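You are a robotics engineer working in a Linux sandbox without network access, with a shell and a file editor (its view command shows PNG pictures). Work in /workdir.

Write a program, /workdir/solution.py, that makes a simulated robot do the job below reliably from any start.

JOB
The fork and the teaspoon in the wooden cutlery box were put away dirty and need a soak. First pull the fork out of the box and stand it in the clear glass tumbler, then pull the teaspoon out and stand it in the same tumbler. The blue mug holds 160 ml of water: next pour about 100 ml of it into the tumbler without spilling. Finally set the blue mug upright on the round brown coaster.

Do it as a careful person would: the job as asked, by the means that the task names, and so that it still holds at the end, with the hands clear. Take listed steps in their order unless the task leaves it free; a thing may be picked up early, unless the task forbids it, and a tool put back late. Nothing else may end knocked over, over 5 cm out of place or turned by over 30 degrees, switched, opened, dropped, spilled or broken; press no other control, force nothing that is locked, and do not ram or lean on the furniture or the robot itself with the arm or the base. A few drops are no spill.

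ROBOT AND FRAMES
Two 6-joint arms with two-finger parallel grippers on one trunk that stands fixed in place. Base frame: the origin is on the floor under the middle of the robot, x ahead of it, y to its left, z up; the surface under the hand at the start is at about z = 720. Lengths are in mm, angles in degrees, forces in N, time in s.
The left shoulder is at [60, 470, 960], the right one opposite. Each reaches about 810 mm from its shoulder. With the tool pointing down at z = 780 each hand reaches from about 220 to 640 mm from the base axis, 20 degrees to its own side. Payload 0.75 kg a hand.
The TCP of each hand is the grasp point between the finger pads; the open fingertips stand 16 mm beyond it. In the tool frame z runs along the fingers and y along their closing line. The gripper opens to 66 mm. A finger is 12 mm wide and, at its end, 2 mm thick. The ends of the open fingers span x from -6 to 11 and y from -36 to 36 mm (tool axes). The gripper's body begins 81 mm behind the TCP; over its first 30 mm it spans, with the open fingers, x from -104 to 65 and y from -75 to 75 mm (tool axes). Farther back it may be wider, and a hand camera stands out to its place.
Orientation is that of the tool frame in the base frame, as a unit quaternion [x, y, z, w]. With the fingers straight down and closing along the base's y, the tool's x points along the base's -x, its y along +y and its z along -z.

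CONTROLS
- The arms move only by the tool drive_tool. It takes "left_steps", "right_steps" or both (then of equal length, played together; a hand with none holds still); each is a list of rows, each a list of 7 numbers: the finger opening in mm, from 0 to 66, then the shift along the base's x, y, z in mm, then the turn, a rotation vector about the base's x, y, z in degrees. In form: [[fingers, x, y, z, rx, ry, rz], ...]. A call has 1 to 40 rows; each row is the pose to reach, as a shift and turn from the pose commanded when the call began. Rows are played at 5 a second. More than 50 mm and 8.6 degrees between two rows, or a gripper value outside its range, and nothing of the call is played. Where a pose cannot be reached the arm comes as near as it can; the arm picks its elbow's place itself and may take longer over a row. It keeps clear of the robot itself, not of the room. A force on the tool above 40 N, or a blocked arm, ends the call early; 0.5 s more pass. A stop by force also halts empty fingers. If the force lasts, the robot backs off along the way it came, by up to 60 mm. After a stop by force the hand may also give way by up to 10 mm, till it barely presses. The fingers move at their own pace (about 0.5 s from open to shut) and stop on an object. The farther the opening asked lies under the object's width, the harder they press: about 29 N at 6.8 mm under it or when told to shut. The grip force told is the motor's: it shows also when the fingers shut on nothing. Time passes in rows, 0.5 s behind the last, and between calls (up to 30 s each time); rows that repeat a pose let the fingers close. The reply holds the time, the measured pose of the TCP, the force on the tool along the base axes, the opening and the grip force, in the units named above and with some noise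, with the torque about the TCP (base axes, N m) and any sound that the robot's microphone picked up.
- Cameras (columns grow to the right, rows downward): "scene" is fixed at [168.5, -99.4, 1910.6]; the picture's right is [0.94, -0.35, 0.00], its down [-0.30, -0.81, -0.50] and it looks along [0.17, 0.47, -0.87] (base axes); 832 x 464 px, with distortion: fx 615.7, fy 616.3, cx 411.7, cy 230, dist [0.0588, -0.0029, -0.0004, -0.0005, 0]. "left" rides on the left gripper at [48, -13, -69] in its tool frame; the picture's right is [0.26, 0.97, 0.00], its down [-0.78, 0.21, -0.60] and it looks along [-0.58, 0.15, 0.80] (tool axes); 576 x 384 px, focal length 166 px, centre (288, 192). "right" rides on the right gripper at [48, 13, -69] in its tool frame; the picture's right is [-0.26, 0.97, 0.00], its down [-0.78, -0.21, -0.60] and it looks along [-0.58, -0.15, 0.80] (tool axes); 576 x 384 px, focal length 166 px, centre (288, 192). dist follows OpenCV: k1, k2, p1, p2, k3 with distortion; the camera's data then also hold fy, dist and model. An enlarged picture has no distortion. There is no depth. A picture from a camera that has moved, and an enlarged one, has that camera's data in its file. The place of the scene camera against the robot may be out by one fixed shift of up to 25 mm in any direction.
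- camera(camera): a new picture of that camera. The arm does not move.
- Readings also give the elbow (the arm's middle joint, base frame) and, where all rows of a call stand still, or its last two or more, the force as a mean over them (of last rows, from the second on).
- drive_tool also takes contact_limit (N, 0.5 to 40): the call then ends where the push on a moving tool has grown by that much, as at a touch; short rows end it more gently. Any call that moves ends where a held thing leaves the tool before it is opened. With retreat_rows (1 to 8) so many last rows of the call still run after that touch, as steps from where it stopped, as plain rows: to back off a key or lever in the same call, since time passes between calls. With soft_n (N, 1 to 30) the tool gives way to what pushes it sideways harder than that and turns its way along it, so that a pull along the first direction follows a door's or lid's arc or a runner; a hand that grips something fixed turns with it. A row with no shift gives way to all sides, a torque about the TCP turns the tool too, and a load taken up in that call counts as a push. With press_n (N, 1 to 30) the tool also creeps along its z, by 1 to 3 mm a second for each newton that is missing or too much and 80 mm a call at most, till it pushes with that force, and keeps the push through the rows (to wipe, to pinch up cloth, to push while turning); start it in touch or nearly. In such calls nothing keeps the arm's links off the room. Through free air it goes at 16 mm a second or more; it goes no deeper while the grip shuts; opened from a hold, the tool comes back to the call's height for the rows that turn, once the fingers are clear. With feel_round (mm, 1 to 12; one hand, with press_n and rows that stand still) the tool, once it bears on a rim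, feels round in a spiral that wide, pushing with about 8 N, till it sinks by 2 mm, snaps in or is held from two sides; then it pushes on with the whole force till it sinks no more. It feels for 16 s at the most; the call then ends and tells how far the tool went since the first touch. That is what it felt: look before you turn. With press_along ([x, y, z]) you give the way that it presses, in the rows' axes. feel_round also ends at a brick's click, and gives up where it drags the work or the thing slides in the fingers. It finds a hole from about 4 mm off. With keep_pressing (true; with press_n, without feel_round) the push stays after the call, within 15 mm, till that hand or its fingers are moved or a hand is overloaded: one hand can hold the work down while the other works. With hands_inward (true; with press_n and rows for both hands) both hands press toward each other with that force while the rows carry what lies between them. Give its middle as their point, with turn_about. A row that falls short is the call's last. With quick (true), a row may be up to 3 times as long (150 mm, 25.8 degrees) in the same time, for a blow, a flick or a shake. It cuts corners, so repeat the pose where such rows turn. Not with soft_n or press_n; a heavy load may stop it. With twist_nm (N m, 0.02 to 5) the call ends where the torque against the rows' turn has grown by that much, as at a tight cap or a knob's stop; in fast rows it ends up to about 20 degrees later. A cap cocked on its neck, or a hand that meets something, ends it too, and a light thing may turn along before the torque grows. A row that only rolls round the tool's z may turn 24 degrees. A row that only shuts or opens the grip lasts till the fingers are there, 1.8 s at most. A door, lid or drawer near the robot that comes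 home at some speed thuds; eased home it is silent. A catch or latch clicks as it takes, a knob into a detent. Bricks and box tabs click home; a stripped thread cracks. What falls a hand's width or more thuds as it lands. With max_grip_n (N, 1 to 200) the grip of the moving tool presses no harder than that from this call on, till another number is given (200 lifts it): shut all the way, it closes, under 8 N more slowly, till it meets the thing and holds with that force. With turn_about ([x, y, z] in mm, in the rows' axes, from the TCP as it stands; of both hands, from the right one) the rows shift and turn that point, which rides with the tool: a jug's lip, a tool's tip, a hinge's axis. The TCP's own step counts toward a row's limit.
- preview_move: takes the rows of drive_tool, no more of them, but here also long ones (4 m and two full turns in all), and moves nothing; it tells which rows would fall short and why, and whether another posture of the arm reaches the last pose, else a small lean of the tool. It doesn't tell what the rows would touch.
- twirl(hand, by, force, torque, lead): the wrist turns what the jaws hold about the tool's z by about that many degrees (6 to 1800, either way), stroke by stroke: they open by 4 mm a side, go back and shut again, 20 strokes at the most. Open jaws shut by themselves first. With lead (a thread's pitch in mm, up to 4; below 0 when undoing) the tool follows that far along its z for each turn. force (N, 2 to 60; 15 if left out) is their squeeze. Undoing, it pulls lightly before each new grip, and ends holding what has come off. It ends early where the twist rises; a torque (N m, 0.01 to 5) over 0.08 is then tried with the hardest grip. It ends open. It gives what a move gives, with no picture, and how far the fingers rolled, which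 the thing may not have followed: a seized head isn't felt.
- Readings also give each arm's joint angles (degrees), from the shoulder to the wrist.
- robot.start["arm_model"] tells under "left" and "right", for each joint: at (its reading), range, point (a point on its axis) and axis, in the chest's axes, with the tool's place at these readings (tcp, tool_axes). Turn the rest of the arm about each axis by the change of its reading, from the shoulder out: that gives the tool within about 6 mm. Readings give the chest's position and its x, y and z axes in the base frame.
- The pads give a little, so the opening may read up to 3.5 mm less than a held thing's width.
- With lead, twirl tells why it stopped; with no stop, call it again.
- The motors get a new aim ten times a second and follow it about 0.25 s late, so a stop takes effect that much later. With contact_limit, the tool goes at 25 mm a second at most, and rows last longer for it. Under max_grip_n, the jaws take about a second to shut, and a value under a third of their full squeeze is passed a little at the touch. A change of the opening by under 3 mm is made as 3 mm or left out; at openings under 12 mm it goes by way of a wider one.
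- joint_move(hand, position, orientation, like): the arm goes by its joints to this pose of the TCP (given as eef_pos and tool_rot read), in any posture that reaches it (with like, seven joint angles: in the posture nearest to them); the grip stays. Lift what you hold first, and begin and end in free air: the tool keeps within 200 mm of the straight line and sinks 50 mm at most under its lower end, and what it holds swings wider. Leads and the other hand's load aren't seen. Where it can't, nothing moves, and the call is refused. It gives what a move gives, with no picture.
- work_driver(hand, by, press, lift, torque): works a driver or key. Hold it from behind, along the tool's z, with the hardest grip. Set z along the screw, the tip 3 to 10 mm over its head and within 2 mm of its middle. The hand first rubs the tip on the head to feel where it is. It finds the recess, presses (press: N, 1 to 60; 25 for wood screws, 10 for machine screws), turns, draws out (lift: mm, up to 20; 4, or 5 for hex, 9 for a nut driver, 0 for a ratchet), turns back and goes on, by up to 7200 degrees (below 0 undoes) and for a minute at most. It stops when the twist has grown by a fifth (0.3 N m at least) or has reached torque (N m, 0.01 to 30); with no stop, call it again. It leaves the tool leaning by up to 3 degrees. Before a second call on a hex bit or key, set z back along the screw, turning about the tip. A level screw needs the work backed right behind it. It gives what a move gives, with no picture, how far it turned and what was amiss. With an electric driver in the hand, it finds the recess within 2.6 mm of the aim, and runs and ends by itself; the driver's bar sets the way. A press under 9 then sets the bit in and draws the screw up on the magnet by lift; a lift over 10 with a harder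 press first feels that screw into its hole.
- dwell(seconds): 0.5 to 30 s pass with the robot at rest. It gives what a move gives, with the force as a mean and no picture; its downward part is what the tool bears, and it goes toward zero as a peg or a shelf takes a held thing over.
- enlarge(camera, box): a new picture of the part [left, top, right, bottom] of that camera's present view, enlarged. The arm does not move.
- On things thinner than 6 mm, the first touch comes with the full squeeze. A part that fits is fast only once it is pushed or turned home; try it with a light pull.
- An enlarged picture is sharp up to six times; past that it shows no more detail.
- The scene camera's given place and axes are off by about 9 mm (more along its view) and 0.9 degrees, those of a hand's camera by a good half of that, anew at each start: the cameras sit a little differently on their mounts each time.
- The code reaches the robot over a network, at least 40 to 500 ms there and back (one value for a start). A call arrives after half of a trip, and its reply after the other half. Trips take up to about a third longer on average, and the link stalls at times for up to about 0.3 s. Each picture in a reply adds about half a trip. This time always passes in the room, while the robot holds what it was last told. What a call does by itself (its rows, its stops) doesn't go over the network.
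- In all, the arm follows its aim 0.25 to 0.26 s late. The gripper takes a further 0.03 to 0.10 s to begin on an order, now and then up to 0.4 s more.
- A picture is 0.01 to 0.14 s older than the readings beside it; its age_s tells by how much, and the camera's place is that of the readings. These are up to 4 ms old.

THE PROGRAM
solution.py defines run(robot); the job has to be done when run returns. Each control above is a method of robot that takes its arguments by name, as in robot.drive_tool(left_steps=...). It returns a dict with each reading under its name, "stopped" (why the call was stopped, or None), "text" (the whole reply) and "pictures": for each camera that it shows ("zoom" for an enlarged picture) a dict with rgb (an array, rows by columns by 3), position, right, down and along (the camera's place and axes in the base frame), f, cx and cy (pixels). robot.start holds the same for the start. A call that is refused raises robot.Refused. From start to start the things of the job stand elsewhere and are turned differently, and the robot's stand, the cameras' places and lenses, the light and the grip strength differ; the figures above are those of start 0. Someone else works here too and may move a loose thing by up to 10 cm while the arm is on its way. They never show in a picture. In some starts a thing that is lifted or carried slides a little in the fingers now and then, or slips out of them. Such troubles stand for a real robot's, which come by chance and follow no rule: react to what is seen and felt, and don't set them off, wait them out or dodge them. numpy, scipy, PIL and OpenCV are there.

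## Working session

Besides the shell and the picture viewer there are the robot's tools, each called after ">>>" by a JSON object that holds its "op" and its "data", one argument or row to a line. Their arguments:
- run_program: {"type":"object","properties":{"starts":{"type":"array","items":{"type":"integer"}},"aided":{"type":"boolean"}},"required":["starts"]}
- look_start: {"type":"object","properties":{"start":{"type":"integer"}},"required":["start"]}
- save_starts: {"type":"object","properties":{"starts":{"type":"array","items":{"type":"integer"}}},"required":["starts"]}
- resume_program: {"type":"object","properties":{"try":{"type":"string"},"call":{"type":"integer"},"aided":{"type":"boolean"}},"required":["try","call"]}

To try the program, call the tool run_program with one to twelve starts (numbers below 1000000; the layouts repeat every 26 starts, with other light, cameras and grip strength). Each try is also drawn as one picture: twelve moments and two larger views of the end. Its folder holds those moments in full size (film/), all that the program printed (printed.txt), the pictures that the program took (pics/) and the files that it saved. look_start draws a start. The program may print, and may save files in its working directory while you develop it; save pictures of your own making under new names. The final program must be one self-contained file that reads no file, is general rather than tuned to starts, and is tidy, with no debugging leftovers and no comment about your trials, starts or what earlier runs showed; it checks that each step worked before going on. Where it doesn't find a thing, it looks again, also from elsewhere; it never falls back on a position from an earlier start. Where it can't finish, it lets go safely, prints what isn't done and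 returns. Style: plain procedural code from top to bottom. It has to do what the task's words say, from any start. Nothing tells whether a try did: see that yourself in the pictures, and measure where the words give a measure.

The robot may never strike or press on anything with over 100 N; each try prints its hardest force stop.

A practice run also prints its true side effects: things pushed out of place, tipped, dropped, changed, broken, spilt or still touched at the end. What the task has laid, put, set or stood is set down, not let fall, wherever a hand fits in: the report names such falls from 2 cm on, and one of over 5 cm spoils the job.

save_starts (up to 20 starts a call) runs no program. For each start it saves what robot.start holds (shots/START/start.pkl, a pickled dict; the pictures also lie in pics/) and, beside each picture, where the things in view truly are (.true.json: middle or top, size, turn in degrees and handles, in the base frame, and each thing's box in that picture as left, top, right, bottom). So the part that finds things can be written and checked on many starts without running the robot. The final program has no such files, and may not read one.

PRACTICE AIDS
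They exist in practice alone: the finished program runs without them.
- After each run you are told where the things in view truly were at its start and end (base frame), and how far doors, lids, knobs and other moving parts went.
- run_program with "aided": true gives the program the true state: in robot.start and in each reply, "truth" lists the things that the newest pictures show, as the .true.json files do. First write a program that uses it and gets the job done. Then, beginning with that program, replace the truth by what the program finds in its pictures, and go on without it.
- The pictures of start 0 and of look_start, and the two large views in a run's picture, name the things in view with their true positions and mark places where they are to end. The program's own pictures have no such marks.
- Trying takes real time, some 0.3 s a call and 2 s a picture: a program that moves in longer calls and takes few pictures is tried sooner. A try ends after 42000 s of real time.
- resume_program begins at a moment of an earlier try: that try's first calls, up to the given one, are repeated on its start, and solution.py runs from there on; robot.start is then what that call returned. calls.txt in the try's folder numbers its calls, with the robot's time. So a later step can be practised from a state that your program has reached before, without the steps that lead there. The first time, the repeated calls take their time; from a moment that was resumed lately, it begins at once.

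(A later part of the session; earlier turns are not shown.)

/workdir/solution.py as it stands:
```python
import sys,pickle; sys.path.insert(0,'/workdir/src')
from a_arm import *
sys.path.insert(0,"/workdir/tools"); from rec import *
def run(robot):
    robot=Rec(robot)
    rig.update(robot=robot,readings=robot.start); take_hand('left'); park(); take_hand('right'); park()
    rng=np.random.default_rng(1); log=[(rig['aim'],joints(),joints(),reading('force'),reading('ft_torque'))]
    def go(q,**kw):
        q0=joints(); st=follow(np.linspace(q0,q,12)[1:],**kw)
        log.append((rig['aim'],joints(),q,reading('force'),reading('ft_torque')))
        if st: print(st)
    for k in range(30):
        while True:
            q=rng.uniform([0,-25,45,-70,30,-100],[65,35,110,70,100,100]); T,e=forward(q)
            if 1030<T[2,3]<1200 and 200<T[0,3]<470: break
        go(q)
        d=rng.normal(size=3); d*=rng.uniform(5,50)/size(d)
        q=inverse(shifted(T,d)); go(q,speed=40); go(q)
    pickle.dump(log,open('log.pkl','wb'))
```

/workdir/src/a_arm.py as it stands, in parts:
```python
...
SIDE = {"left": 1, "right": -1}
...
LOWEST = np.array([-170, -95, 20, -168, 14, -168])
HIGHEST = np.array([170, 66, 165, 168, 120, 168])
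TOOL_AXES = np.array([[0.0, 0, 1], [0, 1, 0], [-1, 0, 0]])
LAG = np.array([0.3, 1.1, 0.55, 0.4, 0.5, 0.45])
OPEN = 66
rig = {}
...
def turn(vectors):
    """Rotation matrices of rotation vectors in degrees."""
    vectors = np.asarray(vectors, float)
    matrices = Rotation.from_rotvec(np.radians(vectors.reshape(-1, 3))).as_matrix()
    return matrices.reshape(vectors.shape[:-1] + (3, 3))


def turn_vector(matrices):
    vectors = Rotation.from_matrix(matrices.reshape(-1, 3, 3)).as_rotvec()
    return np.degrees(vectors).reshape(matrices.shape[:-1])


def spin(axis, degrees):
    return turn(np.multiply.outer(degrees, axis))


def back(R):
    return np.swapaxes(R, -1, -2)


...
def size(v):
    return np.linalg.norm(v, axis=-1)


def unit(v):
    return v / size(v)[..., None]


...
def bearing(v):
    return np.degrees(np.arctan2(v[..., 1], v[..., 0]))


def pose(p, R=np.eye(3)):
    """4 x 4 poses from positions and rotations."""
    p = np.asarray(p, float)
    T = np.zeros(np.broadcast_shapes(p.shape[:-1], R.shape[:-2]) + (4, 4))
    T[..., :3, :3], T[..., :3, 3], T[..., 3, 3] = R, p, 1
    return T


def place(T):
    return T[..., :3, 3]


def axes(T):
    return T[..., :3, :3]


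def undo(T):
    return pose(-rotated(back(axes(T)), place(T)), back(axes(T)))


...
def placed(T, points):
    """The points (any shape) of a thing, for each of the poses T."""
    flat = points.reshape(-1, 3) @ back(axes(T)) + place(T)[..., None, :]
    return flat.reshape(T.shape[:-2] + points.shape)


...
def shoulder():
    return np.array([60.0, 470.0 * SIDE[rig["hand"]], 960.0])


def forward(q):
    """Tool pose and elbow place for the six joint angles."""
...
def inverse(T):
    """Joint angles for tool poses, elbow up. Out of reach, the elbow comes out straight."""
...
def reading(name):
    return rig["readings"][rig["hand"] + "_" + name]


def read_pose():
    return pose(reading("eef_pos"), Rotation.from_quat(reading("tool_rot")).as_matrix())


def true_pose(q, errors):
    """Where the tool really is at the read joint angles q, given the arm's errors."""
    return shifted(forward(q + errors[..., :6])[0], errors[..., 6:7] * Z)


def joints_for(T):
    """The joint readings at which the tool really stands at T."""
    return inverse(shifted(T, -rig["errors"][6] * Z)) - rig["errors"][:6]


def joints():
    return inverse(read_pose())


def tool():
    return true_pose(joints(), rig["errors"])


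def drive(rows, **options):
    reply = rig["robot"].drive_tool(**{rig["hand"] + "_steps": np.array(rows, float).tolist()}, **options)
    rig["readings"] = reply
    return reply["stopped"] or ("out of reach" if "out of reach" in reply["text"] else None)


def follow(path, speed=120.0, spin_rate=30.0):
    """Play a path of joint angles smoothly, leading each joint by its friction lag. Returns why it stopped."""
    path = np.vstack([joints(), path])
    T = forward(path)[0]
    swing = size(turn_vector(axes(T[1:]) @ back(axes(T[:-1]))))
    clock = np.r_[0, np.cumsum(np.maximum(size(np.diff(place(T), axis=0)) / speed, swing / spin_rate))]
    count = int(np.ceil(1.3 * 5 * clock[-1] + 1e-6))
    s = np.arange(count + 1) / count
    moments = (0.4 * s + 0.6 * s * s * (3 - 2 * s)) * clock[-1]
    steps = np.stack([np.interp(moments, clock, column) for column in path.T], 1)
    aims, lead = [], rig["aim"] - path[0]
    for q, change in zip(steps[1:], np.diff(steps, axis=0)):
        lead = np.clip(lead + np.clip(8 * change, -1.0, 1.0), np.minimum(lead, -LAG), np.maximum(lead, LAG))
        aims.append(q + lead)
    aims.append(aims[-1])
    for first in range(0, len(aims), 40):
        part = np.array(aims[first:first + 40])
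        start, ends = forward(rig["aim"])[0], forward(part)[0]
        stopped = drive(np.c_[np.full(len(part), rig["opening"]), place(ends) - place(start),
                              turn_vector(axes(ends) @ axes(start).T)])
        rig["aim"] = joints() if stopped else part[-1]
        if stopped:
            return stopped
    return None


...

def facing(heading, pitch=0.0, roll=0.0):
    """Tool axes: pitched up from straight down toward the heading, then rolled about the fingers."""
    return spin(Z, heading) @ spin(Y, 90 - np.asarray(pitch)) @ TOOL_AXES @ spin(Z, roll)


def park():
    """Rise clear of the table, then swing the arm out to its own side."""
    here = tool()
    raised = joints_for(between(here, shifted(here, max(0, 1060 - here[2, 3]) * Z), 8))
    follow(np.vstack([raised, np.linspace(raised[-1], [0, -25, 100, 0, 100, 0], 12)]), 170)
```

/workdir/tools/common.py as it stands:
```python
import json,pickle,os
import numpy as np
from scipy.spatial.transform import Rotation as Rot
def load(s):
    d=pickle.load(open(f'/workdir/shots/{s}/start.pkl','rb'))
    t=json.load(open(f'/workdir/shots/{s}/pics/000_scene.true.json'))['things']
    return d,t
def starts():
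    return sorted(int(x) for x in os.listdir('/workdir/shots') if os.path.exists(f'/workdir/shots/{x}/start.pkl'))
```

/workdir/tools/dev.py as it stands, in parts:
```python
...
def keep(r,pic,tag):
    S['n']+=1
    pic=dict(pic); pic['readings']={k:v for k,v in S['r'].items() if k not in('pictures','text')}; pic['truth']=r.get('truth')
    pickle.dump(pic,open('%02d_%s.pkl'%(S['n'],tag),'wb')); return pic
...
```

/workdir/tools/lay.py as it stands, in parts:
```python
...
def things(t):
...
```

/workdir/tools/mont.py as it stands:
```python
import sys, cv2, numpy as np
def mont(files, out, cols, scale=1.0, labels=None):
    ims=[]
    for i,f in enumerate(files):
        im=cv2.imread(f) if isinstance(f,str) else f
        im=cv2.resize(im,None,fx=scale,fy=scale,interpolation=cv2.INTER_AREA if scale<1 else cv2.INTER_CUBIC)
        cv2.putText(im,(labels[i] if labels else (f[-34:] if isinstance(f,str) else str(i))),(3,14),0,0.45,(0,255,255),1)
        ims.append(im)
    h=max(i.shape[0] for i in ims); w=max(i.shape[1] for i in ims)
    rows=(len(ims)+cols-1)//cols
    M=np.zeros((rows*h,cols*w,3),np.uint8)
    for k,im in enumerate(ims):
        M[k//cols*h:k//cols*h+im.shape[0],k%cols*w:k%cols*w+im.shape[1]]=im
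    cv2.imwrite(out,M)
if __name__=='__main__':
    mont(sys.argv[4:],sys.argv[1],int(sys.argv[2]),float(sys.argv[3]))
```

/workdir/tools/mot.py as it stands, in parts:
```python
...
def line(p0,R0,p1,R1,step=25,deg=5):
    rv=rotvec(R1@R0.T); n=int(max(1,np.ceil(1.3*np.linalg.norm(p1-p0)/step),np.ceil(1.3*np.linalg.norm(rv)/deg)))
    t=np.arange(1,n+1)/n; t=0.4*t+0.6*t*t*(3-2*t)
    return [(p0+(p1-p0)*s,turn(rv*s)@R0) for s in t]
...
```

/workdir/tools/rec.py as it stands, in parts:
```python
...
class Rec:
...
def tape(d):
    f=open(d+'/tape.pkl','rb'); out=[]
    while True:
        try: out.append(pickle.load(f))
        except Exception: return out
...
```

```bash
cd /workdir; cat > v/t3.py <<'E'
import sys,pickle; sys.path.insert(0,'src')
from a_arm import *
np.set_printoptions(precision=2,suppress=True,linewidth=200)
rig['hand']='right'
for s in (3,11):
    L=pickle.load(open(f'runs/014_start{s}/log.pkl','rb'))
    aim,q,tg=[np.array([l[i] for l in L]) for i in range(3)]
    dq=np.diff(q,axis=0); lag=(aim-q)[1:]; kind=np.arange(len(dq))%3
    e=place(forward(q)[0])-place(forward(tg)[0])
    for k in range(3):
        print(s,'kind',k,'rms xyz',np.sqrt((e[1:][kind==k]**2).mean(0)),'max',size(e[1:][kind==k]).max())
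        for j in range(6):
            a=(kind==k)&(dq[:,j]>0.3); b=(kind==k)&(dq[:,j]<-0.3)
            if k<2: print('  j',j+1,'up %.2f+-%.2f down %.2f+-%.2f'%(lag[a,j].mean(),lag[a,j].std(),lag[b,j].mean(),lag[b,j].std()),a.sum(),b.sum())
    r=size((place(forward(q)[0])-shoulder())[:,:2])[1:]
    for sg in(1,-1):
        a=(kind<2)&(dq[:,1]*sg>0.3); o=np.argsort(r[a]); print(np.c_[r[a],lag[a,1],lag[a,2]*0+dq[a,1]][o].T[:,::2])
E
python3 v/t3.py
```

```text
3 kind 0 rms xyz [2.79 3.43 6.36] max 18.724305353023315
  j 1 up 0.20+-0.40 down -0.06+-0.40 17 13
  j 2 up 0.32+-0.43 down -1.58+-0.53 15 15
  j 3 up 0.82+-0.72 down 0.06+-0.78 12 17
  j 4 up 0.00+-0.76 down -0.16+-1.79 16 14
  j 5 up -0.28+-0.80 down -0.62+-0.73 13 17
  j 6 up -0.44+-1.53 down 0.21+-1.01 16 14
3 kind 1 rms xyz [2.23 2.02 6.86] max 14.639114997485006
  j 1 up 0.27+-0.60 down -0.12+-0.34 16 11
  j 2 up 0.47+-0.50 down -1.83+-0.46 13 17
  j 3 up 0.95+-0.67 down -0.28+-0.70 21 7
  j 4 up 0.45+-1.24 down -0.93+-1.65 11 14
  j 5 up 0.08+-0.75 down -0.74+-0.75 8 21
  j 6 up 0.40+-1.77 down -0.39+-1.13 15 14
3 kind 2 rms xyz [1.49 1.53 2.99] max 8.822824581730616
[[341.32 360.75 367.55 381.92 388.12 396.36 404.7  442.81 520.19 563.04 572.93 585.47 603.24 618.71]
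 [  0.49   0.67   1.08   0.3    0.88   0.93   1.06   0.73  -0.05  -0.74  -0.28  -0.01   0.48   0.12]
 [  3.62   2.85  17.49   2.7    8.87   0.77   1.53   4.75  26.69   0.77  33.32  44.54  26.49  18.83]]
[[262.59 330.62 347.33 357.   362.78 369.37 385.13 403.62 421.19 431.73 442.31 474.62 530.47 543.44 566.57 591.99]
 [ -1.77  -1.    -1.8   -1.84  -1.21  -1.45  -1.25  -0.81  -1.14  -1.51  -1.68  -1.59  -2.3   -2.25  -2.49  -2.11]
 [ -3.15  -0.39 -28.62  -0.31 -32.77  -5.64  -4.2   -3.45  -1.84  -0.62  -1.45  -1.98  -0.54  -2.14  -3.    -1.99]]
11 kind 0 rms xyz [2.76 3.02 8.46] max 17.221552911100986
  j 1 up 0.39+-0.20 down -0.01+-0.18 17 13
  j 2 up -0.38+-0.26 down -1.90+-0.35 15 15
  j 3 up 0.48+-0.27 down -0.12+-0.43 12 18
  j 4 up 0.32+-0.41 down -0.26+-0.59 16 14
  j 5 up -0.04+-0.42 down -0.32+-0.34 13 17
  j 6 up 0.13+-0.55 down 0.14+-0.46 16 14
11 kind 1 rms xyz [3.32 2.   9.74] max 19.30681969149055
  j 1 up 0.43+-0.28 down -0.06+-0.19 16 12
  j 2 up -0.21+-0.29 down -2.25+-0.53 14 15
  j 3 up 0.64+-0.33 down -0.20+-0.53 20 8
  j 4 up 0.42+-0.62 down -0.42+-0.69 11 15
  j 5 up 0.03+-0.50 down -0.41+-0.28 9 20
  j 6 up 0.48+-0.78 down -0.06+-0.59 14 12
11 kind 2 rms xyz [2.35 1.36 6.2 ] max 19.15787300242421
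[[342.74 363.1  368.04 379.41 383.95 391.8  399.42 425.05 515.68 556.58 569.04 576.89 604.96 612.85 622.69]
 [ -0.21  -0.09  -0.24   0.05  -0.13  -0.11  -0.12  -0.32  -1.14  -0.2   -0.41  -1.07  -0.24  -0.45  -0.18]
 [  4.26   1.02   4.3    2.45   2.76  10.1   27.27   2.74  28.49  42.08   2.95  11.06   6.55   6.91   4.93]]
[[261.86 331.49 344.63 361.67 368.33 370.92 385.35 419.58 430.36 441.73 472.61 531.05 545.02 564.2  593.47]
 [ -1.52  -1.79  -2.01  -1.47  -1.89  -2.06  -1.98  -1.65  -1.85  -2.    -1.8   -2.81  -2.79  -2.54  -2.81]
 [ -3.01  -0.5  -30.49 -32.3  -25.65  -5.74  -4.46  -1.89 -47.73  -0.59  -2.78  -0.52  -0.58  -3.35  -2.23]]
```

```bash
cd /workdir; cat > v/t3.py <<'E'
import sys,pickle; sys.path.insert(0,'src')
from a_arm import *
from scipy.optimize import least_squares
np.set_printoptions(precision=2,suppress=True,linewidth=200)
rig['hand']='right'
def jac(q):
    T0=forward(q)[0]; T=forward(q+0.01*np.eye(6))[0]
    return np.c_[(place(T)-place(T0))/1000/np.radians(.01),turn_vector(axes(T)@axes(T0).T)/.01].T
for s in (3,11):
    L=pickle.load(open(f'runs/014_start{s}/log.pkl','rb'))
    aim,q,tg,F,M=[np.array([l[i] for l in L]) for i in range(5)]
    tau=np.array([jac(a).T@np.r_[f,m] for a,f,m in zip(q,F,M)])[1:]
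    dq=np.diff(q,axis=0); kind=np.arange(len(dq))%3
    A=forward(aim[1:])[0]; q=q[1:]
    def lag(x): return inverse(pose(place(A)+x[:3],turn(x[3:6])@axes(A)))-q
    def res(x): return (lag(x)-tau*x[6:12]-x[12:18]).ravel()
    x=least_squares(res,np.zeros(18)).x
    print(s,x[:6],'deg/Nm',x[6:12],x[12:],'rms',res(x).reshape(-1,6).std(0))
    print(res(x).reshape(-1,6)[::6].T)
    for j in range(6):
        a=(kind<2)&(dq[:,j]>0.5); b=(kind<2)&(dq[:,j]<-0.5)
        print('  j',j+1,'tau up %.2f+-%.2f down %.2f+-%.2f'%(tau[a,j].mean(),tau[a,j].std(),tau[b,j].mean(),tau[b,j].std()),a.sum(),b.sum())
E
python3 v/t3.py
```

```text
3 [-6.53 -6.25 11.94 -0.32 -0.73  0.06] deg/Nm [-0.04 -0.14 -0.08 -0.03  0.02  1.19] [ 0.18 -2.61  0.37 -0.96  0.77  0.21] rms [0.58 0.96 0.72 1.24 0.74 1.04]
[[ 0.04  0.65 -0.34 -0.27  0.28 -0.22  0.86  0.3   0.5  -0.87 -0.07  1.05  0.36  0.13 -0.82]
 [ 0.63 -0.76  1.23  0.03  1.89 -0.97 -0.03  0.89  0.93 -0.47  1.58 -0.53  0.82  0.02 -0.08]
 [ 0.76  1.16 -0.62 -0.99 -0.69  0.13 -0.33  0.1   1.61 -0.38 -0.09  0.47  1.03 -0.57 -0.7 ]
 [ 1.65 -1.31  0.43 -0.23  0.26 -0.76 -1.35 -0.64 -0.44  2.36  0.86 -1.4  -1.21 -0.03  0.62]
 [-0.87 -0.63  0.91 -0.57  1.05 -0.37  0.46 -0.5  -1.1   0.59  0.27 -0.15 -0.31  0.35  0.68]
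 [-1.47 -0.01  0.08 -0.04  0.08  0.09  0.71  0.1  -0.38 -2.05 -0.49  0.08  0.13 -0.65  0.12]]
  j 1 tau up -0.45+-1.86 down 0.37+-2.18 33 24
  j 2 tau up 0.15+-2.04 down 0.80+-1.40 28 30
  j 3 tau up -4.34+-1.17 down 4.84+-1.86 33 24
  j 4 tau up -0.09+-0.77 down -0.01+-0.73 26 26
  j 5 tau up 0.61+-3.94 down -0.46+-3.11 21 37
  j 6 tau up -0.02+-0.05 down 0.02+-0.04 30 27
11 [ 0.7  -2.28  4.2  -0.15 -0.29  0.03] deg/Nm [-0.02 -0.18 -0.09  0.04 -0.01 -1.38] [-0.04 -1.52 -0.41 -0.24  0.34  0.06] rms [0.31 0.88 0.41 0.59 0.4  0.49]
[[ 0.03  0.34 -0.24 -0.27  0.23  0.09  0.38  0.22  0.27 -0.25 -0.03  0.5   0.16  0.22 -0.35]
 [ 0.65 -0.53  0.92  0.24  1.65 -0.38  0.02  1.02  0.87 -0.45  1.63 -0.56  0.93  0.03  0.01]
 [ 0.09  0.68 -0.75  0.1  -0.32 -0.19 -0.34 -0.04  1.26  0.06 -0.52  0.17  0.22 -0.25 -0.09]
 [ 0.8  -0.72  0.42  0.02  0.17 -0.63 -0.57 -0.04  0.    0.34  0.33 -0.78 -0.9  -0.28  0.76]
 [-0.28 -0.37  0.65 -0.46  0.69  0.29  0.04  0.04 -0.58 -0.05  0.34 -0.15 -0.03 -0.17  0.09]
 [-0.64 -0.19  0.7  -0.55  0.34  0.34 -0.    0.02 -0.13 -0.24 -0.48  0.09 -0.15 -0.35  0.1 ]]
  j 1 tau up -0.50+-1.69 down 0.19+-1.98 33 24
  j 2 tau up 0.02+-1.73 down 0.76+-1.24 29 30
  j 3 tau up -3.70+-1.17 down 4.07+-1.69 31 25
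  j 4 tau up -0.08+-0.69 down 0.01+-0.53 26 28
  j 5 tau up 0.56+-3.34 down -0.25+-2.82 21 36
  j 6 tau up -0.02+-0.06 down 0.02+-0.05 29 26
```

```bash
cd /workdir; cat > v/t3.py <<'E'
import sys,pickle; sys.path.insert(0,'src'); sys.path.insert(0,'tools')
from a_arm import *
from rec import tape
np.set_printoptions(precision=1,suppress=True,linewidth=220)
rig['hand']='right'
s=3
t=tape(f'runs/014_start{s}')
rp=lambda r:pose(r['right_eef_pos'],Rotation.from_quat(r['right_tool_rot']).as_matrix())
prev=rp(t[0])
for n,kw,r in t[1:32]:
    if 'right_steps' not in kw: continue
    row=np.array(kw['right_steps'][-1]); T=rp(r)
    base=pose(place(T)-row[1:4],turn(row[4:]).T@axes(T))
    print(len(kw['right_steps']),'row',row[1:],'moved-row',place(base)-place(prev),turn_vector(axes(base)@axes(prev).T),'dq',inverse(T)-inverse(prev))
    prev=T
E
python3 v/t3.py
```

```text
9 row [-150.4  -91.5   83.     0.6   -5.7    0.1] moved-row [ 5.7 -0.9  3.8] [ 0.2 -0.1 -0. ] dq [-14.3 -31.2  15.7   0.7   9.6 -14.3]
32 row [ 99.2 489.  -96.6  32.8 -30.3 -12.8] moved-row [-6.2 -2.7 -6.7] [-1.4 -0.7  0. ] dq [ 63.8  44.5 -19.  -33.6 -58.9  96.4]
7 row [ -5.5  33.  -23.1  -0.    1.9  -0.8] moved-row [-0.7 -0.2  0.3] [-0.  -0.2  0.2] dq [ 2.2  6.7 -6.9  0.3  2.2  2.3]
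2 row [ 4.7 -1.4 23.1  2.  -1.9  1.2] moved-row [ -1.4   4.6 -15.8] [-1.3  1.   0. ] dq [-0.3 -0.1 -0.6  0.3 -1.1 -1.5]
15 row [  33.9 -123.9  157.    23.8   41.5   14. ] moved-row [11.2  4.5 -2.3] [ 2.1  1.1 -2.1] dq [-32.1  -5.  -19.6  76.9  35.7 -38.3]
4 row [-14.3  10.1  -4.1   0.4  -0.2   0.8] moved-row [ 0.9 -1.6  3.4] [ 0.4 -0.6 -0.2] dq [ 1.7 -2.1  3.9  0.2 -2.8 -1.3]
2 row [ 8.4 -2.8 -8.6 -1.5  1.2 -1. ] moved-row [-6.8 -1.9 11.8] [ 0.6 -1.3  0.6] dq [-0.3  0.  -1.2 -1.   1.2  1.1]
40 row [ -34.5 -281.9  -40.7  -62.4  -48.2  153.8] moved-row [0.1 3.4 3.6] [ 1.9 -1.9 -0.5] dq [   8.6  -28.6   38.2  -82.9   12.8 -147.8]
1 row [0. 0. 0. 0. 0. 0.] moved-row [ 0.  -0.2  0. ] [0. 0. 0.] dq [-0. -0.  0.  0. -0. -0.]
5 row [ 17.4 -17.6   0.4   0.   -1.7  -0.1] moved-row [-0.9  0.2 -1.3] [-0.2  0.3  0.1] dq [-3.9 -0.3  1.  -0.6 -3.8 -2.1]
2 row [ 1.3  5.8  6.9  1.9 -1.8 -0.5] moved-row [-0.8 -3.5 -4.7] [-1.   0.9 -0.2] dq [ 0.3  0.  -0.4 -0.  -0.1  1.4]
20 row [ 77.1 287.9 -60.5  79.8  34.4 -19.9] moved-row [-4.6 -2.6  5.5] [ 0.3 -2.3 -0.8] dq [ -6.7  33.3 -30.9  78.5 -19.6  21.8]
9 row [-42.3  21.   -4.8  -0.5  -2.8   2.3] moved-row [  8.2   3.1 -15.2] [-0.3  1.4 -0.8] dq [ 5.  -3.   8.2 -1.1 -6.8 -1. ]
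2 row [-8.3 -3.6  7.9 -0.3  0.5  0.4] moved-row [2.1 0.6 1. ] [ 0.2 -0.5 -0.1] dq [ 0.1 -1.3  0.2 -0.5  1.1  0.7]
15 row [ 37.6 -19.5  14.   12.8  63.  -17.5] moved-row [-7.8 -2.5 14.6] [ 1.3 -1.7 -1.1] dq [-12.   12.4 -12.5  31.5  21.5  41.7]
7 row [-28.3 -16.   27.6  -0.1  -1.9   1.1] moved-row [  7.3   3.7 -15.1] [-0.3  1.9  0.3] dq [-0.3 -4.8  5.4 -0.3  1.4 -0.9]
2 row [-0.6  6.  15.7  1.8 -1.9 -0.8] moved-row [ 0.6 -2.4 -3.9] [-0.7  0.6  0.1] dq [ 0.3 -0.7 -0.8  0.4 -1.   0.2]
20 row [-142.9 -151.2  -98.7  -67.6   30.3  -44.5] moved-row [-4.1  0.5 18.3] [ 0.8 -2.9  0.2] dq [ 11.5 -28.8  32.4 -54.9   8.3  75.7]
5 row [-11.4   9.5 -13.3   0.7   0.5  -0.3] moved-row [-0.8 -1.6  0.1] [-0.9  0.  -0.2] dq [ 2.2 -0.4  3.   0.4 -2.7  2.1]
2 row [ 3.  -0.7 -5.3  0.3  0.8  0.7] moved-row [-2.2  0.2  3. ] [ 0.8 -0.3  0.1] dq [-0.8  0.1  0.6  1.1 -0.5 -2. ]
31 row [ 88.1 -67.2 169.5  -1.6 -67.9 114.3] moved-row [  3.9   0.7 -11. ] [ 3.2 -0.8 -1.3] dq [ -20.8  -15.2   -7.9    7.4  -13.9 -142.2]
6 row [-15.1  12.5 -14.6  -0.2  -0.6  -0.9] moved-row [ 0.8 -0.2  9.4] [ 0.3 -1.1  0.3] dq [ 4.5 -3.   4.1 -3.  -4.2  3.7]
2 row [-1.1  0.5 -9.6 -0.6  1.  -0.3] moved-row [-0.3 -0.3 -0.8] [ 0.1 -0.4 -0.3] dq [ 0.6 -0.4  2.1 -0.7 -1.2  0.7]
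7 row [ 63.6  38.8 -11.6  14.2  -9.3 -12.8] moved-row [-5.  -3.2  9. ] [ 0.4 -1.   0.2] dq [  4.2   2.5   7.2  -0.5 -29.7  11.1]
7 row [-27.6  21.   17.6   1.7  -2.3  -0.5] moved-row [  5.9   3.6 -11.8] [-0.7  1.3  0. ] dq [  7.5  -1.6   1.  -10.2  -2.6  12.5]
2 row [-2.1 -2.4  4.4 -0.4  0.2 -0.4] moved-row [-0.9 -0.  -5.1] [-0.4  0.1 -0.2] dq [ 0.6 -0.5  0.1 -2.3  1.   2. ]
18 row [-35.7  23.4 -71.7  -5.6  67.7 -40.5] moved-row [-4.2 -3.2 11.8] [ 1.4 -1.7 -0.6] dq [  2.1  26.6 -34.    5.   60.8  59.2]
7 row [-13.5 -36.7  13.3   0.8  -2.8   1.7] moved-row [ 3.8  5.1 -8. ] [-0.6  1.5  0.2] dq [-2.9 -5.6  6.  -0.3 -0.5 -5.1]
2 row [-6.6  0.9  1.9 -0.2  0.8 -0.1] moved-row [ 1.1 -0.9 -0.2] [-0.1 -0.2 -0.1] dq [ 0.5 -0.4  0.1  0.   0.9  0.9]
27 row [-52.4 239.1 -42.2 -13.9  77.7 -83. ] moved-row [-4.9 -4.9  5.7] [ 1.4 -2.1 -1.1] dq [ 10.6  26.7 -11.8  50.3 -10.8 107.8]
```

```bash
cd /workdir; cat > v/t3.py <<'E'
import sys,pickle; sys.path.insert(0,'src')
from a_arm import *
from scipy.optimize import least_squares
np.set_printoptions(precision=2,suppress=True,linewidth=200)
rig['hand']='right'
for s in (3,11):
    L=pickle.load(open(f'runs/014_start{s}/log.pkl','rb'))
    aim,q,tg,F,M=[np.array([l[i] for l in L]) for i in range(5)]
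    dq=np.diff(q,axis=0); kind=np.arange(len(dq))%3
    A=forward(aim[1:])[0]; q=q[1:]; w=(np.abs(dq)>0.5)&(kind<2)[:,None]
    r=size((place(A)-shoulder())[:,:2])/500
    def lag(x): return inverse(pose(place(A)+x[:3],axes(A)@turn(x[3:6])))-q
    def res(x): return np.r_[((lag(x)-np.sign(dq)*x[6:12]-x[12:18]*np.c_[0*r,r,r,0*r,r*0,0*r]-x[18:24]*[0,1,1,0,1,0])*w).ravel(),x*0.01]
    x=least_squares(res,np.zeros(24)).x; R=res(x)[:-24].reshape(-1,6)
    print(s,x[:6],'slack',x[6:12],'sag/r',x[12:18],x[18:],'rms',np.sqrt((R**2).sum(0)/w.sum(0)))
    print(R[0:60:3].T); print(R[1:60:3].T)
E
python3 v/t3.py
```

```text
3 [-0.69 -0.09  7.75 -0.25 -1.13  0.09] slack [0.18 0.99 0.45 0.26 0.22 0.22] sag/r [-0.   -1.32 -0.05  0.   -0.    0.  ] [-0.    0.11 -0.41  0.   -0.    0.  ] rms [0.11 0.25 0.25 0.32 0.25 0.24]
[[-0.02  0.2  -0.28  0.03 -0.   -0.01 -0.13  0.21 -0.08  0.02 -0.22 -0.05 -0.15  0.11 -0.13 -0.15 -0.2  -0.04  0.   -0.1 ]
 [ 0.05 -0.64  0.19 -0.04  0.36  0.    0.39  0.1  -0.05 -0.07 -0.09 -0.27  0.12 -0.1   0.32 -0.06 -0.06  0.31  0.23  0.48]
 [ 0.18  0.87 -0.01  0.44 -0.25 -0.07 -0.39  0.   -0.16  0.14  0.21 -0.04  0.08  0.    0.01 -0.01  0.47 -0.09  0.05  0.21]
 [ 0.06 -0.01 -0.02  0.34  0.61  0.09  0.31  0.    0.13  0.16  0.66  0.04  0.03  0.29  0.81  0.3   0.34 -0.01  0.27  0.43]
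 [-0.2  -0.63 -0.09 -0.64  0.33  0.13  0.24 -0.32  0.27 -0.14 -0.26  0.1  -0.14  0.2  -0.2   0.24 -0.42  0.16 -0.09 -0.08]
 [-0.16 -0.07 -0.14  0.06 -0.06  0.04  0.    0.46  0.03 -0.08 -0.45  0.3   0.18  0.24 -0.28 -0.01 -0.14  0.21 -0.04  0.02]]
[[-0.07  0.11 -0.18 -0.04  0.   -0.24 -0.08  0.39  0.1  -0.05 -0.09  0.09 -0.01  0.02 -0.03 -0.11  0.   -0.07 -0.09  0.01]
 [ 0.29 -0.29  0.   -0.36 -0.41 -0.    0.25  0.43 -0.12 -0.28 -0.04 -0.15  0.27 -0.22 -0.24  0.02 -0.11  0.18  0.33  0.16]
 [-0.07 -0.15 -0.17  0.29  0.06  0.14  0.24 -0.06 -0.23  0.07  0.29 -0.11  0.09  0.23 -0.02 -0.34 -0.42 -0.05 -0.07  0.34]
 [-0.   -0.    0.09  0.49  0.    0.    0.4  -0.62  0.    0.39  0.19 -0.   -0.21  0.19  0.38  0.    0.    0.83  0.21  0.42]
 [-0.43  0.1   0.09 -0.11 -0.1   0.01 -0.32 -0.13  0.27 -0.04 -0.    0.14 -0.24  0.11 -0.    0.34  0.11  0.03 -0.14 -0.23]
 [-0.08  0.35 -0.1   0.03  0.15 -0.57  0.03  0.98  0.36 -0.    0.16 -0.17  0.    0.13  0.03 -0.26  0.05 -0.54 -0.04  0.08]]
11 [ 2.42  0.5   2.56  0.03 -0.45 -0.09] slack [0.18 0.91 0.42 0.3  0.15 0.22] sag/r [ 0.   -1.2  -0.38 -0.    0.   -0.  ] [ 0.    0.21 -0.31  0.   -0.02  0.  ] rms [0.12 0.25 0.24 0.3  0.19 0.26]
[[-0.1   0.13 -0.13  0.04 -0.01 -0.01 -0.1   0.18  0.    0.01  0.24  0.03 -0.05  0.08 -0.06 -0.12 -0.13 -0.19  0.29 -0.16]
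 [ 0.18 -0.02 -0.06  0.01  0.15 -0.04  0.14 -0.   -0.03  0.09  0.16 -0.27  0.21 -0.3   0.2   0.29 -0.49  0.16  0.22  0.47]
 [-0.21 -0.07  0.09  0.39 -0.21 -0.17  0.41  0.05 -0.22 -0.14 -0.24  0.04  0.06  0.    0.13 -0.29  0.96  0.05  0.   -0.17]
 [ 0.49  0.08  0.11  0.27  0.31  0.22  0.14  0.42 -0.08  0.11  0.03 -0.13  0.03  0.27  0.73  0.13  0.16  0.33 -0.47  0.17]
 [ 0.3  -0.29 -0.21 -0.02  0.19  0.08 -0.25 -0.27  0.26  0.07  0.32 -0.02 -0.12  0.1  -0.05  0.11 -0.66  0.31 -0.13  0.23]
 [-0.43  0.5  -0.24 -0.22  0.43  0.07 -0.55  0.3   0.26  0.08  0.39 -0.05 -0.09  0.35 -0.32 -0.27  0.02 -0.21  0.58 -0.29]]
[[-0.09 -0.04 -0.1   0.04  0.    0.02  0.16  0.3  -0.05 -0.02  0.03 -0.01  0.12  0.1   0.12  0.19 -0.13 -0.08 -0.13 -0.04]
 [ 0.18 -0.23 -0.11 -0.14 -0.5  -0.11  0.15  0.43 -0.23 -0.34  0.05 -0.21  0.47 -0.21 -0.4  -0.18 -0.34  0.3  -0.    0.34]
 [-0.01 -0.13 -0.08 -0.24  0.24  0.15  0.19 -0.19  0.23 -0.    0.    0.05 -0.41  0.01  0.15  0.14  0.03 -0.25  0.04 -0.04]
 [ 0.19  0.   -0.17  0.4   0.   -0.08 -0.1  -0.32  0.49  0.   -0.25  0.   -0.15  0.35  0.02  0.    0.05  0.    0.47  0.48]
 [-0.04  0.02  0.01  0.26 -0.   -0.16 -0.17  0.07 -0.    0.18 -0.1  -0.2   0.35 -0.04 -0.   -0.11  0.07  0.17 -0.35  0.01]
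 [-0.27 -0.   -0.18  0.41  0.04  0.03  0.2   0.69  0.02  0.03  0.29 -0.31 -0.08 -0.    0.12  0.03 -0.16  0.07 -0.3   0.05]]
```

```bash
cd /workdir
python3 - <<'E'
s=open('/workdir/src/a_arm.py').read()
a=s.index('def follow('); b=s.index('def facing(')
s=s[:a]+'''def aim_for(q, lead):
    """The pose to command so that the soft joints come to rest at q."""
    sag = size((place(forward(q)[0]) - shoulder())[..., :2])[..., None] * SAG
    return forward(q + lead - sag)[0]


def follow(path, speed=130.0, spin_rate=28.0):
    """Play a path of joint angles smoothly, leading each joint by its friction lag. Returns why it stopped."""
    path = np.vstack([joints(), path])
    T = forward(path)[0]
    swing = size(turn_vector(axes(T[1:]) @ back(axes(T[:-1]))))
    clock = np.r_[0, np.cumsum(np.maximum(size(np.diff(place(T), axis=0)) / speed, swing / spin_rate))]
    count = int(np.ceil(1.3 * 5 * clock[-1] + 1e-6))
    s = np.arange(count + 1) / count
    moments = (0.4 * s + 0.6 * s * s * (3 - 2 * s)) * clock[-1]
    steps = np.stack([np.interp(moments, clock, column) for column in path.T], 1)
    steps = np.vstack([steps, steps[-1]])
    leads = [rig["lead"]]
    for change in np.diff(steps, axis=0):
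        leads.append(np.clip(leads[-1] + np.clip(8 * change, -1.2, 1.2), -LAG, LAG))
    aims = aim_for(steps, np.array(leads))
    for first in range(0, count + 1, 40):
        start, ends = aims[first], aims[first + 1:first + 41]
        stopped = drive(np.c_[np.full(len(ends), rig["opening"]), place(ends) - place(start),
                              turn_vector(axes(ends) @ axes(start).T)])
        if stopped:
            rig["lead"] = np.zeros(6)
            return stopped
    rig["lead"] = np.clip(leads[-1] + 0.5 * (steps[-1] - joints()), -LAG, LAG)
    return None


def take_hand(hand):
    rig.update(hand=hand, opening=OPEN, lead=-LAG * [0, 0.3, 0.3, 0, 0, 0], errors=np.zeros(len(ERROR_SIZES)),
               doubt=np.diag(ERROR_SIZES**2))


'''+s[b:]
s=s.replace("LAG = np.array([0.3, 1.1, 0.55, 0.4, 0.5, 0.45])","""LAG = np.array([0.18, 0.95, 0.44, 0.28, 0.2, 0.22])
SAG = np.array([0, 1.25, 0.2, 0, 0, 0]) / 500
# Usual size of the arm's errors: six joint offsets, the stand's height, the hand camera's turn and shift.
ERROR_SIZES = np.array([0.05, 0.6, 0.6, 1.5, 2.2, 2.0, 5.0, 0.5, 0.5, 0.5, 6.0, 5.0, 7.0])""")
open('/workdir/src/a_arm.py','w').write(s)
E
cat > src/b_eye.py <<'E'


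# ---------------------------------------------------------------- pictures

def camera_pose(pic):
    return pose(pic["position"], np.array([pic["right"], pic["down"], pic["along"]]).T)


def filed(pic):
    """A picture with the arm's joints and the camera's nominal pose in the tool frame."""
    return dict(pic, joints=joints(), lens=undo(read_pose()) @ camera_pose(pic))


def eye(pic, errors, in_hand=False):
    """The real pose of the camera that took a picture, in the base frame or the tool frame."""
    lens = pose(place(pic["lens"]) + errors[..., 10:13], turn(errors[..., 7:10]) @ axes(pic["lens"]))
    return lens if in_hand else true_pose(pic["joints"], errors) @ lens


def pixels(pic, points):
    """Pixel coordinates of points given in the camera's frame."""
    scale = np.float32(pic["f"]) / np.maximum(points[..., 2:], 1)
    return points[..., :2] * scale + np.float32([pic["cx"] - 0.5, pic["cy"] - 0.5])


def project(pic, points, in_hand=False):
    return pixels(pic, placed(undo(eye(pic, rig["errors"], in_hand)), np.asarray(points, float)))


def sample(image, at):
    flat = at.reshape(-1, 2).astype(np.float32)
    grid = np.vstack([flat, np.zeros((-len(flat) % 2048, 2), np.float32)]).reshape(-1, 2048, 2)
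    values = cv2.remap(image, grid, None, cv2.INTER_LINEAR).reshape((-1,) + image.shape[2:])
    return values[:len(flat)].reshape(at.shape[:-1] + image.shape[2:])


def rest(seconds=0.5):
    rig["readings"] = rig["robot"].dwell(seconds=seconds)


def wide_view():
    rest()
    return filed(rig["robot"].camera(camera=rig["hand"])["pictures"][rig["hand"]])


def close_view(points):
    """An enlarged picture from the hand's camera that takes in these points."""
    rest()
    whole = rig["robot"].start["pictures"][rig["hand"]]
    extent = np.array(whole["rgb"].shape[1::-1])
    at = project(dict(whole, joints=joints(), lens=rig["lens"]), points).reshape(-1, 2)
    half = extent * np.clip((np.ptp(at, axis=0) / extent).max() / 2, 1 / 12, 0.45)
    middle = np.clip((at.min(0) + at.max(0)) / 2, half, extent - half)
    box = np.r_[middle - half, middle + half].round().astype(int).tolist()
    return filed(rig["robot"].enlarge(camera=rig["hand"], box=box)["pictures"]["zoom"])


def tones(pic):
    """Log brightness, warmth (red over blue) and redness (red over green) of a picture."""
    if "tones" not in pic:
        r, g, b = np.log(cv2.GaussianBlur(pic["rgb"].astype(np.float32), (0, 0), 1.0) + 15).transpose(2, 0, 1)
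        pic["tones"] = np.dstack([(r + g + b) / 3, r - b, r - g])
    return pic["tones"]


def edges(pic, blur):
    """Thin edges as double-angle vectors of about unit strength, spread over blur pixels."""
    if "edges" not in pic:
        image = tones(pic) * np.float32([1, 0.8, 0.8])
        slope = cv2.Sobel(image, -1, 1, 0, scale=1 / 8) + 1j * cv2.Sobel(image, -1, 0, 1, scale=1 / 8)
        twice = (slope**2).sum(2)
        steep, angle = np.sqrt(np.abs(twice)).astype(np.float32), np.angle(twice) / 2
        at = np.dstack(np.meshgrid(np.arange(image.shape[1]), np.arange(image.shape[0])))
        step = np.dstack([np.cos(angle), np.sin(angle)])
        crest = (steep >= sample(steep, at + step)) & (steep >= sample(steep, at - step))
        weight = crest * steep**2 / (steep**2 + 0.012**2)
        pic["edges"] = (np.dstack([np.cos(2 * angle), np.sin(2 * angle)]) * weight[..., None]).astype(np.float32)
    if ("edges", blur) not in pic:
        pic["edges", blur] = cv2.GaussianBlur(pic["edges"], (0, 0), blur) * (2.5 * blur)
    return pic["edges", blur]


# ---------------------------------------------------------------- fitting outlines to edges

def dashes(corners, step=3.0):
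    """A line through the corners as short pieces: an array of pairs of points."""
    pieces = []
    for a, b in zip(np.array(corners[:-1], float), np.array(corners[1:], float)):
        points = np.linspace(a, b, 1 + max(1, round(size(b - a) / step)))
        pieces.append(np.stack([points[:-1], points[1:]], 1))
    return np.concatenate(pieces)


def ring(radius, height, first=0.0, last=360.0, count=41):
    angles = np.radians(np.linspace(first, last, count))
    return np.c_[radius * np.cos(angles), radius * np.sin(angles), np.full(count, height)]


def strokes(pic, seen_from, outline):
    """Middles and normals in the picture of an outline's pieces, for poses in the camera's frame."""
    ends = pixels(pic, placed(seen_from.astype(np.float32), outline.astype(np.float32)))
    along = ends[..., 1, :] - ends[..., 0, :]
    along /= np.hypot(along[..., :1], along[..., 1:]) + 1e-6
    return (ends[..., 0, :] + ends[..., 1, :]) / 2, along[..., ::-1] * np.float32([-1, 1])


def agreement(pic, at, normal, blur):
    edge, nx, ny = sample(edges(pic, blur), at), normal[..., 0], normal[..., 1]
    return np.minimum(edge[..., 0] * (nx * nx - ny * ny) + 2 * edge[..., 1] * nx * ny, 1)


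def fit(pics, outline_from, guess, spread, in_hand=False, tries=6000, blur=4.0, learn_above=None):
    """Fit a thing's outline to the edges of pictures. Returns its pose and a score from 0 to 1.

    spread holds the doubt about the guess: three shifts and three turns, in the thing's own axes.
    The arm's errors are fitted along, and kept when the score exceeds learn_above.
    """
    scale = np.zeros((6 + len(ERROR_SIZES),) * 2)
    scale[:6, :6], scale[6:, 6:] = np.diag(spread), np.linalg.cholesky(rig["doubt"])
    outlines = [outline_from(place(undo(guess) @ eye(pic, rig["errors"], in_hand))) for pic in pics]

    def unpack(x):
        change = x @ scale.T
        return guess @ pose(change[..., :3], turn(change[..., 3:6])), rig["errors"] + change[..., 6:]

    def drawn(x):
        T, errors = unpack(x)
        return [(pic, *strokes(pic, undo(eye(pic, errors, in_hand)) @ T, o)) for pic, o in zip(pics, outlines)]

    def slopes(x):
        views = drawn(np.vstack([x, x + 0.02 * np.eye(len(x))]))
        return [(pic, at[0], n[0], ((at[1:] - at[0]) * n[0]).sum(-1).T / 0.02) for pic, at, n in views]

    def scores(xs, soft):
        return np.concatenate([np.mean([agreement(*view, soft).mean(-1) for view in drawn(part)], 0)
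                               for part in np.array_split(xs, 1 + len(xs) // 2000)])

    def ranked(xs, soft):
        return xs[np.argsort(0.004 * (xs**2).sum(1) - scores(xs, soft))]

    def polished(x):
        for reach in (4, 3, 2, 1.5, 1.5, 1.2):
            offsets = np.linspace(-2 * reach, 2 * reach, 25)
            A, b = [np.eye(len(x))], [-x]
            for pic, at, n, slope in slopes(x):
                pull = np.maximum(agreement(pic, at[:, None] + n[:, None] * offsets[:, None], n[:, None], 0.8), 0)
                pull = pull**2 * np.exp(-0.5 * (offsets / reach)**2)
                near = pull * (np.abs(offsets - offsets[pull.argmax(1), None]) <= 1.5)
                weight = np.sqrt(pull.max(1)) / reach
                A.append(slope * weight[:, None])
                b.append((near * offsets).sum(1) / (near.sum(1) + 1e-9) * weight)
            A = np.vstack(A)
            left = np.linalg.inv(A.T @ A)
            x = x + left @ A.T @ np.concatenate(b)
        return x, left

    slope = np.vstack([view[3] for view in slopes(np.zeros(len(scale)))])
    _, gains, ways = np.linalg.svd(slope / np.sqrt(len(slope)), full_matrices=False)
    chance = np.random.default_rng(0)
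    xs = chance.normal(size=(tries, 6)) @ ways[:6]
    for soft in (blur, 0.75 * blur, 0.5 * blur):
        xs = ranked(xs, soft)[:tries // 60]
        nudges = chance.normal(size=(12 * len(xs), 6)) / np.hypot(2 * gains[:6] / soft, 2)
        xs = np.vstack([xs, np.repeat(xs, 12, 0) + nudges @ ways[:6]])
    results = [polished(x) for x in ranked(xs, 0.5 * blur)[:160:20]]
    x, left = max(results, key=lambda result: scores(result[0][None], 1.0)[0] - 0.004 * result[0] @ result[0])
    score = scores(x[None], 1.0)[0]
    T, errors = unpack(x)
    if learn_above is not None and score > learn_above:
        rig.update(errors=errors, doubt=(scale @ left @ scale.T)[6:, 6:])
    return T, score


def box_outline(viewer):
    rim = np.array([(-50, -42), (50, -42), (50, 42), (-50, 42), (-50, -42)], float)
    parts = [dashes(np.c_[rim, np.full(5, 95)], 6)]
    for a, b in ((-45, -2.5), (2.5, 45)):
        parts.append(dashes([(a, -37, 95), (b, -37, 95), (b, 37, 95), (a, 37, 95), (a, -37, 95)], 6))
    for a, b in zip(rim[:-1], rim[1:]):
        if (viewer[:2] - (a + b) / 2) @ (a + b) > 0:
            parts.append(dashes([(*a, 95), (*a, 0), (*b, 0), (*b, 95)], 7))
    return np.concatenate(parts)


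def finger_outline(viewer):
    parts = []
    for side in (1, -1):
        a, b = np.array([8.5, side * 35, 16.5]), np.array([-0.6, side * 33, 15.9])
        parts += [dashes([a, a + 28 * np.array([0.226, side * 0.376, -1])], 1.5),
                  dashes([b, b + 50 * np.array([-0.343, side * 0.091, -1])], 2),
                  dashes([a - [0, side * 1.9, 0], b], 0.8)]
    return np.concatenate(parts)
E
cat > tools/build.py <<'E'
"build.py [extra.py] -> prog.py (all src parts) and a dev solution.py that records a tape"
import glob,sys
src=''.join(open(f).read() for f in sorted(glob.glob('/workdir/src/[a-z]_*.py')))
open('/workdir/tools/prog.py','w').write(src)
if len(sys.argv)>1 and sys.argv[1]=='final': open('/workdir/solution.py','w').write(src)
elif len(sys.argv)>1:
    open('/workdir/solution.py','w').write(src+'\n\nimport sys,pickle; sys.path.insert(0,"/workdir/tools")\nfrom rec import *\nfrom lay import things\n'+open(sys.argv[1]).read())
E
cat > tools/dbg.py <<'E'
import sys,pickle,glob
sys.path.insert(0,'/workdir/tools')
from prog import *
import prog
from mont import mont
from rec import tape,Play
from lay import layout
np.set_printoptions(precision=1,suppress=True,linewidth=200)
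def L(f):
    pic=pickle.load(open(f,'rb'))
    if 'rig' in pic: rig.update(pic['rig'])
    return pic
def bgr(pic,gamma=0.7): return (255*(pic['rgb'][:,:,::-1]/255.)**gamma).astype(np.uint8).copy()
def draw(pic,T,outline,in_hand=False,im=None,col=(0,255,0),k=1):
    if im is None:
        im=bgr(pic); im=cv2.resize(im,None,fx=k,fy=k,interpolation=cv2.INTER_CUBIC)
    if callable(outline): outline=outline(place(undo(T)@eye(pic,rig['errors'],in_hand)))
    for a,b in (project(pic,placed(T,outline),in_hand)+.5)*k-.5:
        m=(a+b)/2; a=m+(a-m)*0.35; b=m+(b-m)*.35
        if np.abs(m).max()<5000: cv2.line(im,tuple((a*16).astype(int)),tuple((b*16).astype(int)),col,1,cv2.LINE_AA,4)
    return im
def show(ims,cols=3,scale=1,labels=None): mont(ims,'/workdir/v/a.png',cols,scale,labels)
E
cat > v/exp2.py <<'E'
N=[0]
def keep(pic,tag,**kw):
    N[0]+=1; d={k:v for k,v in pic.items() if isinstance(k,str) and k not in('tones','edges')}
    pickle.dump(dict(d,rig={k:rig[k] for k in('hand','errors','doubt','lens')},**kw),open('%02d_%s.pkl'%(N[0],tag),'wb')); return pic
def goto(T):
    st=follow(np.linspace(joints(),joints_for(T),14)[1:]); e=place(tool())-place(T)
    if st or size(e)>8: print('goto',st,e,joints_for(T))
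def looking(target,dist,az,el,roll=0):
    "camera at dist from target, looking along heading az, el from straight down; target in the free part of the view"
    ray=unit(np.array([-0.13,-0.03*SIDE[rig['hand']]*-1,1])); R=facing(az,el-7.4,roll)
    return pose(target-dist*R@ray-R@place(rig['lens']),R)
def run(robot):
    robot=Rec(robot); rig.update(robot=robot,readings=robot.start)
    take_hand('left'); park(); take_hand('right'); park()
    W=things(robot.camera(camera='scene')['truth'])
    hand='left' if W['mug'][1]>300 else 'right'; take_hand(hand); sd=SIDE[hand]
    pic=wide_view(); rig['lens']=pic['lens']; keep(pic,'park')
    pic=close_view(placed(tool(),finger_outline(None))*1.0+0) if 0 else pic
    print('fingers',fit([pic],finger_outline,np.eye(4),[.3,.3,.3,.1,.1,.1],True,learn_above=.5)[1],rig['errors'])
    for q1 in ((5,30,55) if hand=='right' else (-25,0,25)):
        T=pose(shoulder()*[1,1,0]+spin(Z,q1)@[350,0,1080],facing(q1,0)); goto(T); keep(wide_view(),'radial')
    for q1 in ((50,25,0) if hand=='right' else (25,0,-25)):
        T=pose(shoulder()*[1,1,0]+spin(Z,q1)@[430,0,1060],facing(q1-sd*75,5)); goto(T); keep(wide_view(),'tangent')
    f,s=np.array(W['fork'][:2]),np.array(W['teaspoon'][:2])
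    box=pose([*((f+s)/2+[0,-16]),720],spin(Z,W['teaspoon'][2]+91)); corners=np.array([(x,y,z) for x in(-65,65) for y in(-55,95) for z in (0,150)],float)
    q1=bearing(place(box)-shoulder())
    for az,el,roll in ((q1,35,0),(q1-30,45,-70),(q1+25,45,70),(q1,55,-20),(q1-10,25,100)):
        T=looking(place(box)+70*Z,340,az,el,roll); q=joints_for(T)
        if (q<LOWEST).any() or (q>HIGHEST).any(): print('skip',q); continue
        goto(T); pic=keep(close_view(placed(box,corners)),'box')
        box,sc=fit([pic],box_outline,pose([*place(box)[:2],720],spin(Z,bearing(box[:,0]))),[12,12,.5,.15,.15,3],tries=12000,learn_above=.45)
        print('box %.2f'%sc,place(box),turn_vector(axes(box)),rig['errors'][:7],np.sqrt(np.diag(rig['doubt']))[:7])
    d=place(box)[:2]-((f+s)/2+[0,-16])
    for name,z in (('coaster',726),('tumbler',770),('mug',780)):
        c=np.array([*(W[name][:2]+d),z]); q1=bearing(c-shoulder())
        for dist,el in ((330,20),(240,30),(240,10)):
            for el in (el,el+10,el+20,el+30):
                T=looking(c,dist+(60 if name=='coaster' else 0),q1,el); q=joints_for(T)
                if (q>LOWEST).all() and (q<HIGHEST).all(): break
            goto(T)
            if dist==330: keep(wide_view(),name+'wide',at=c)
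            keep(close_view(c+np.array([(x,y,z) for x in(-60,60) for y in(-60,60) for z in (-50,45)])),name,at=c)
    pickle.dump((W,d),open('truth.pkl','wb'))
E
python3 tools/build.py v/exp2.py
```

```text
(no output)
```

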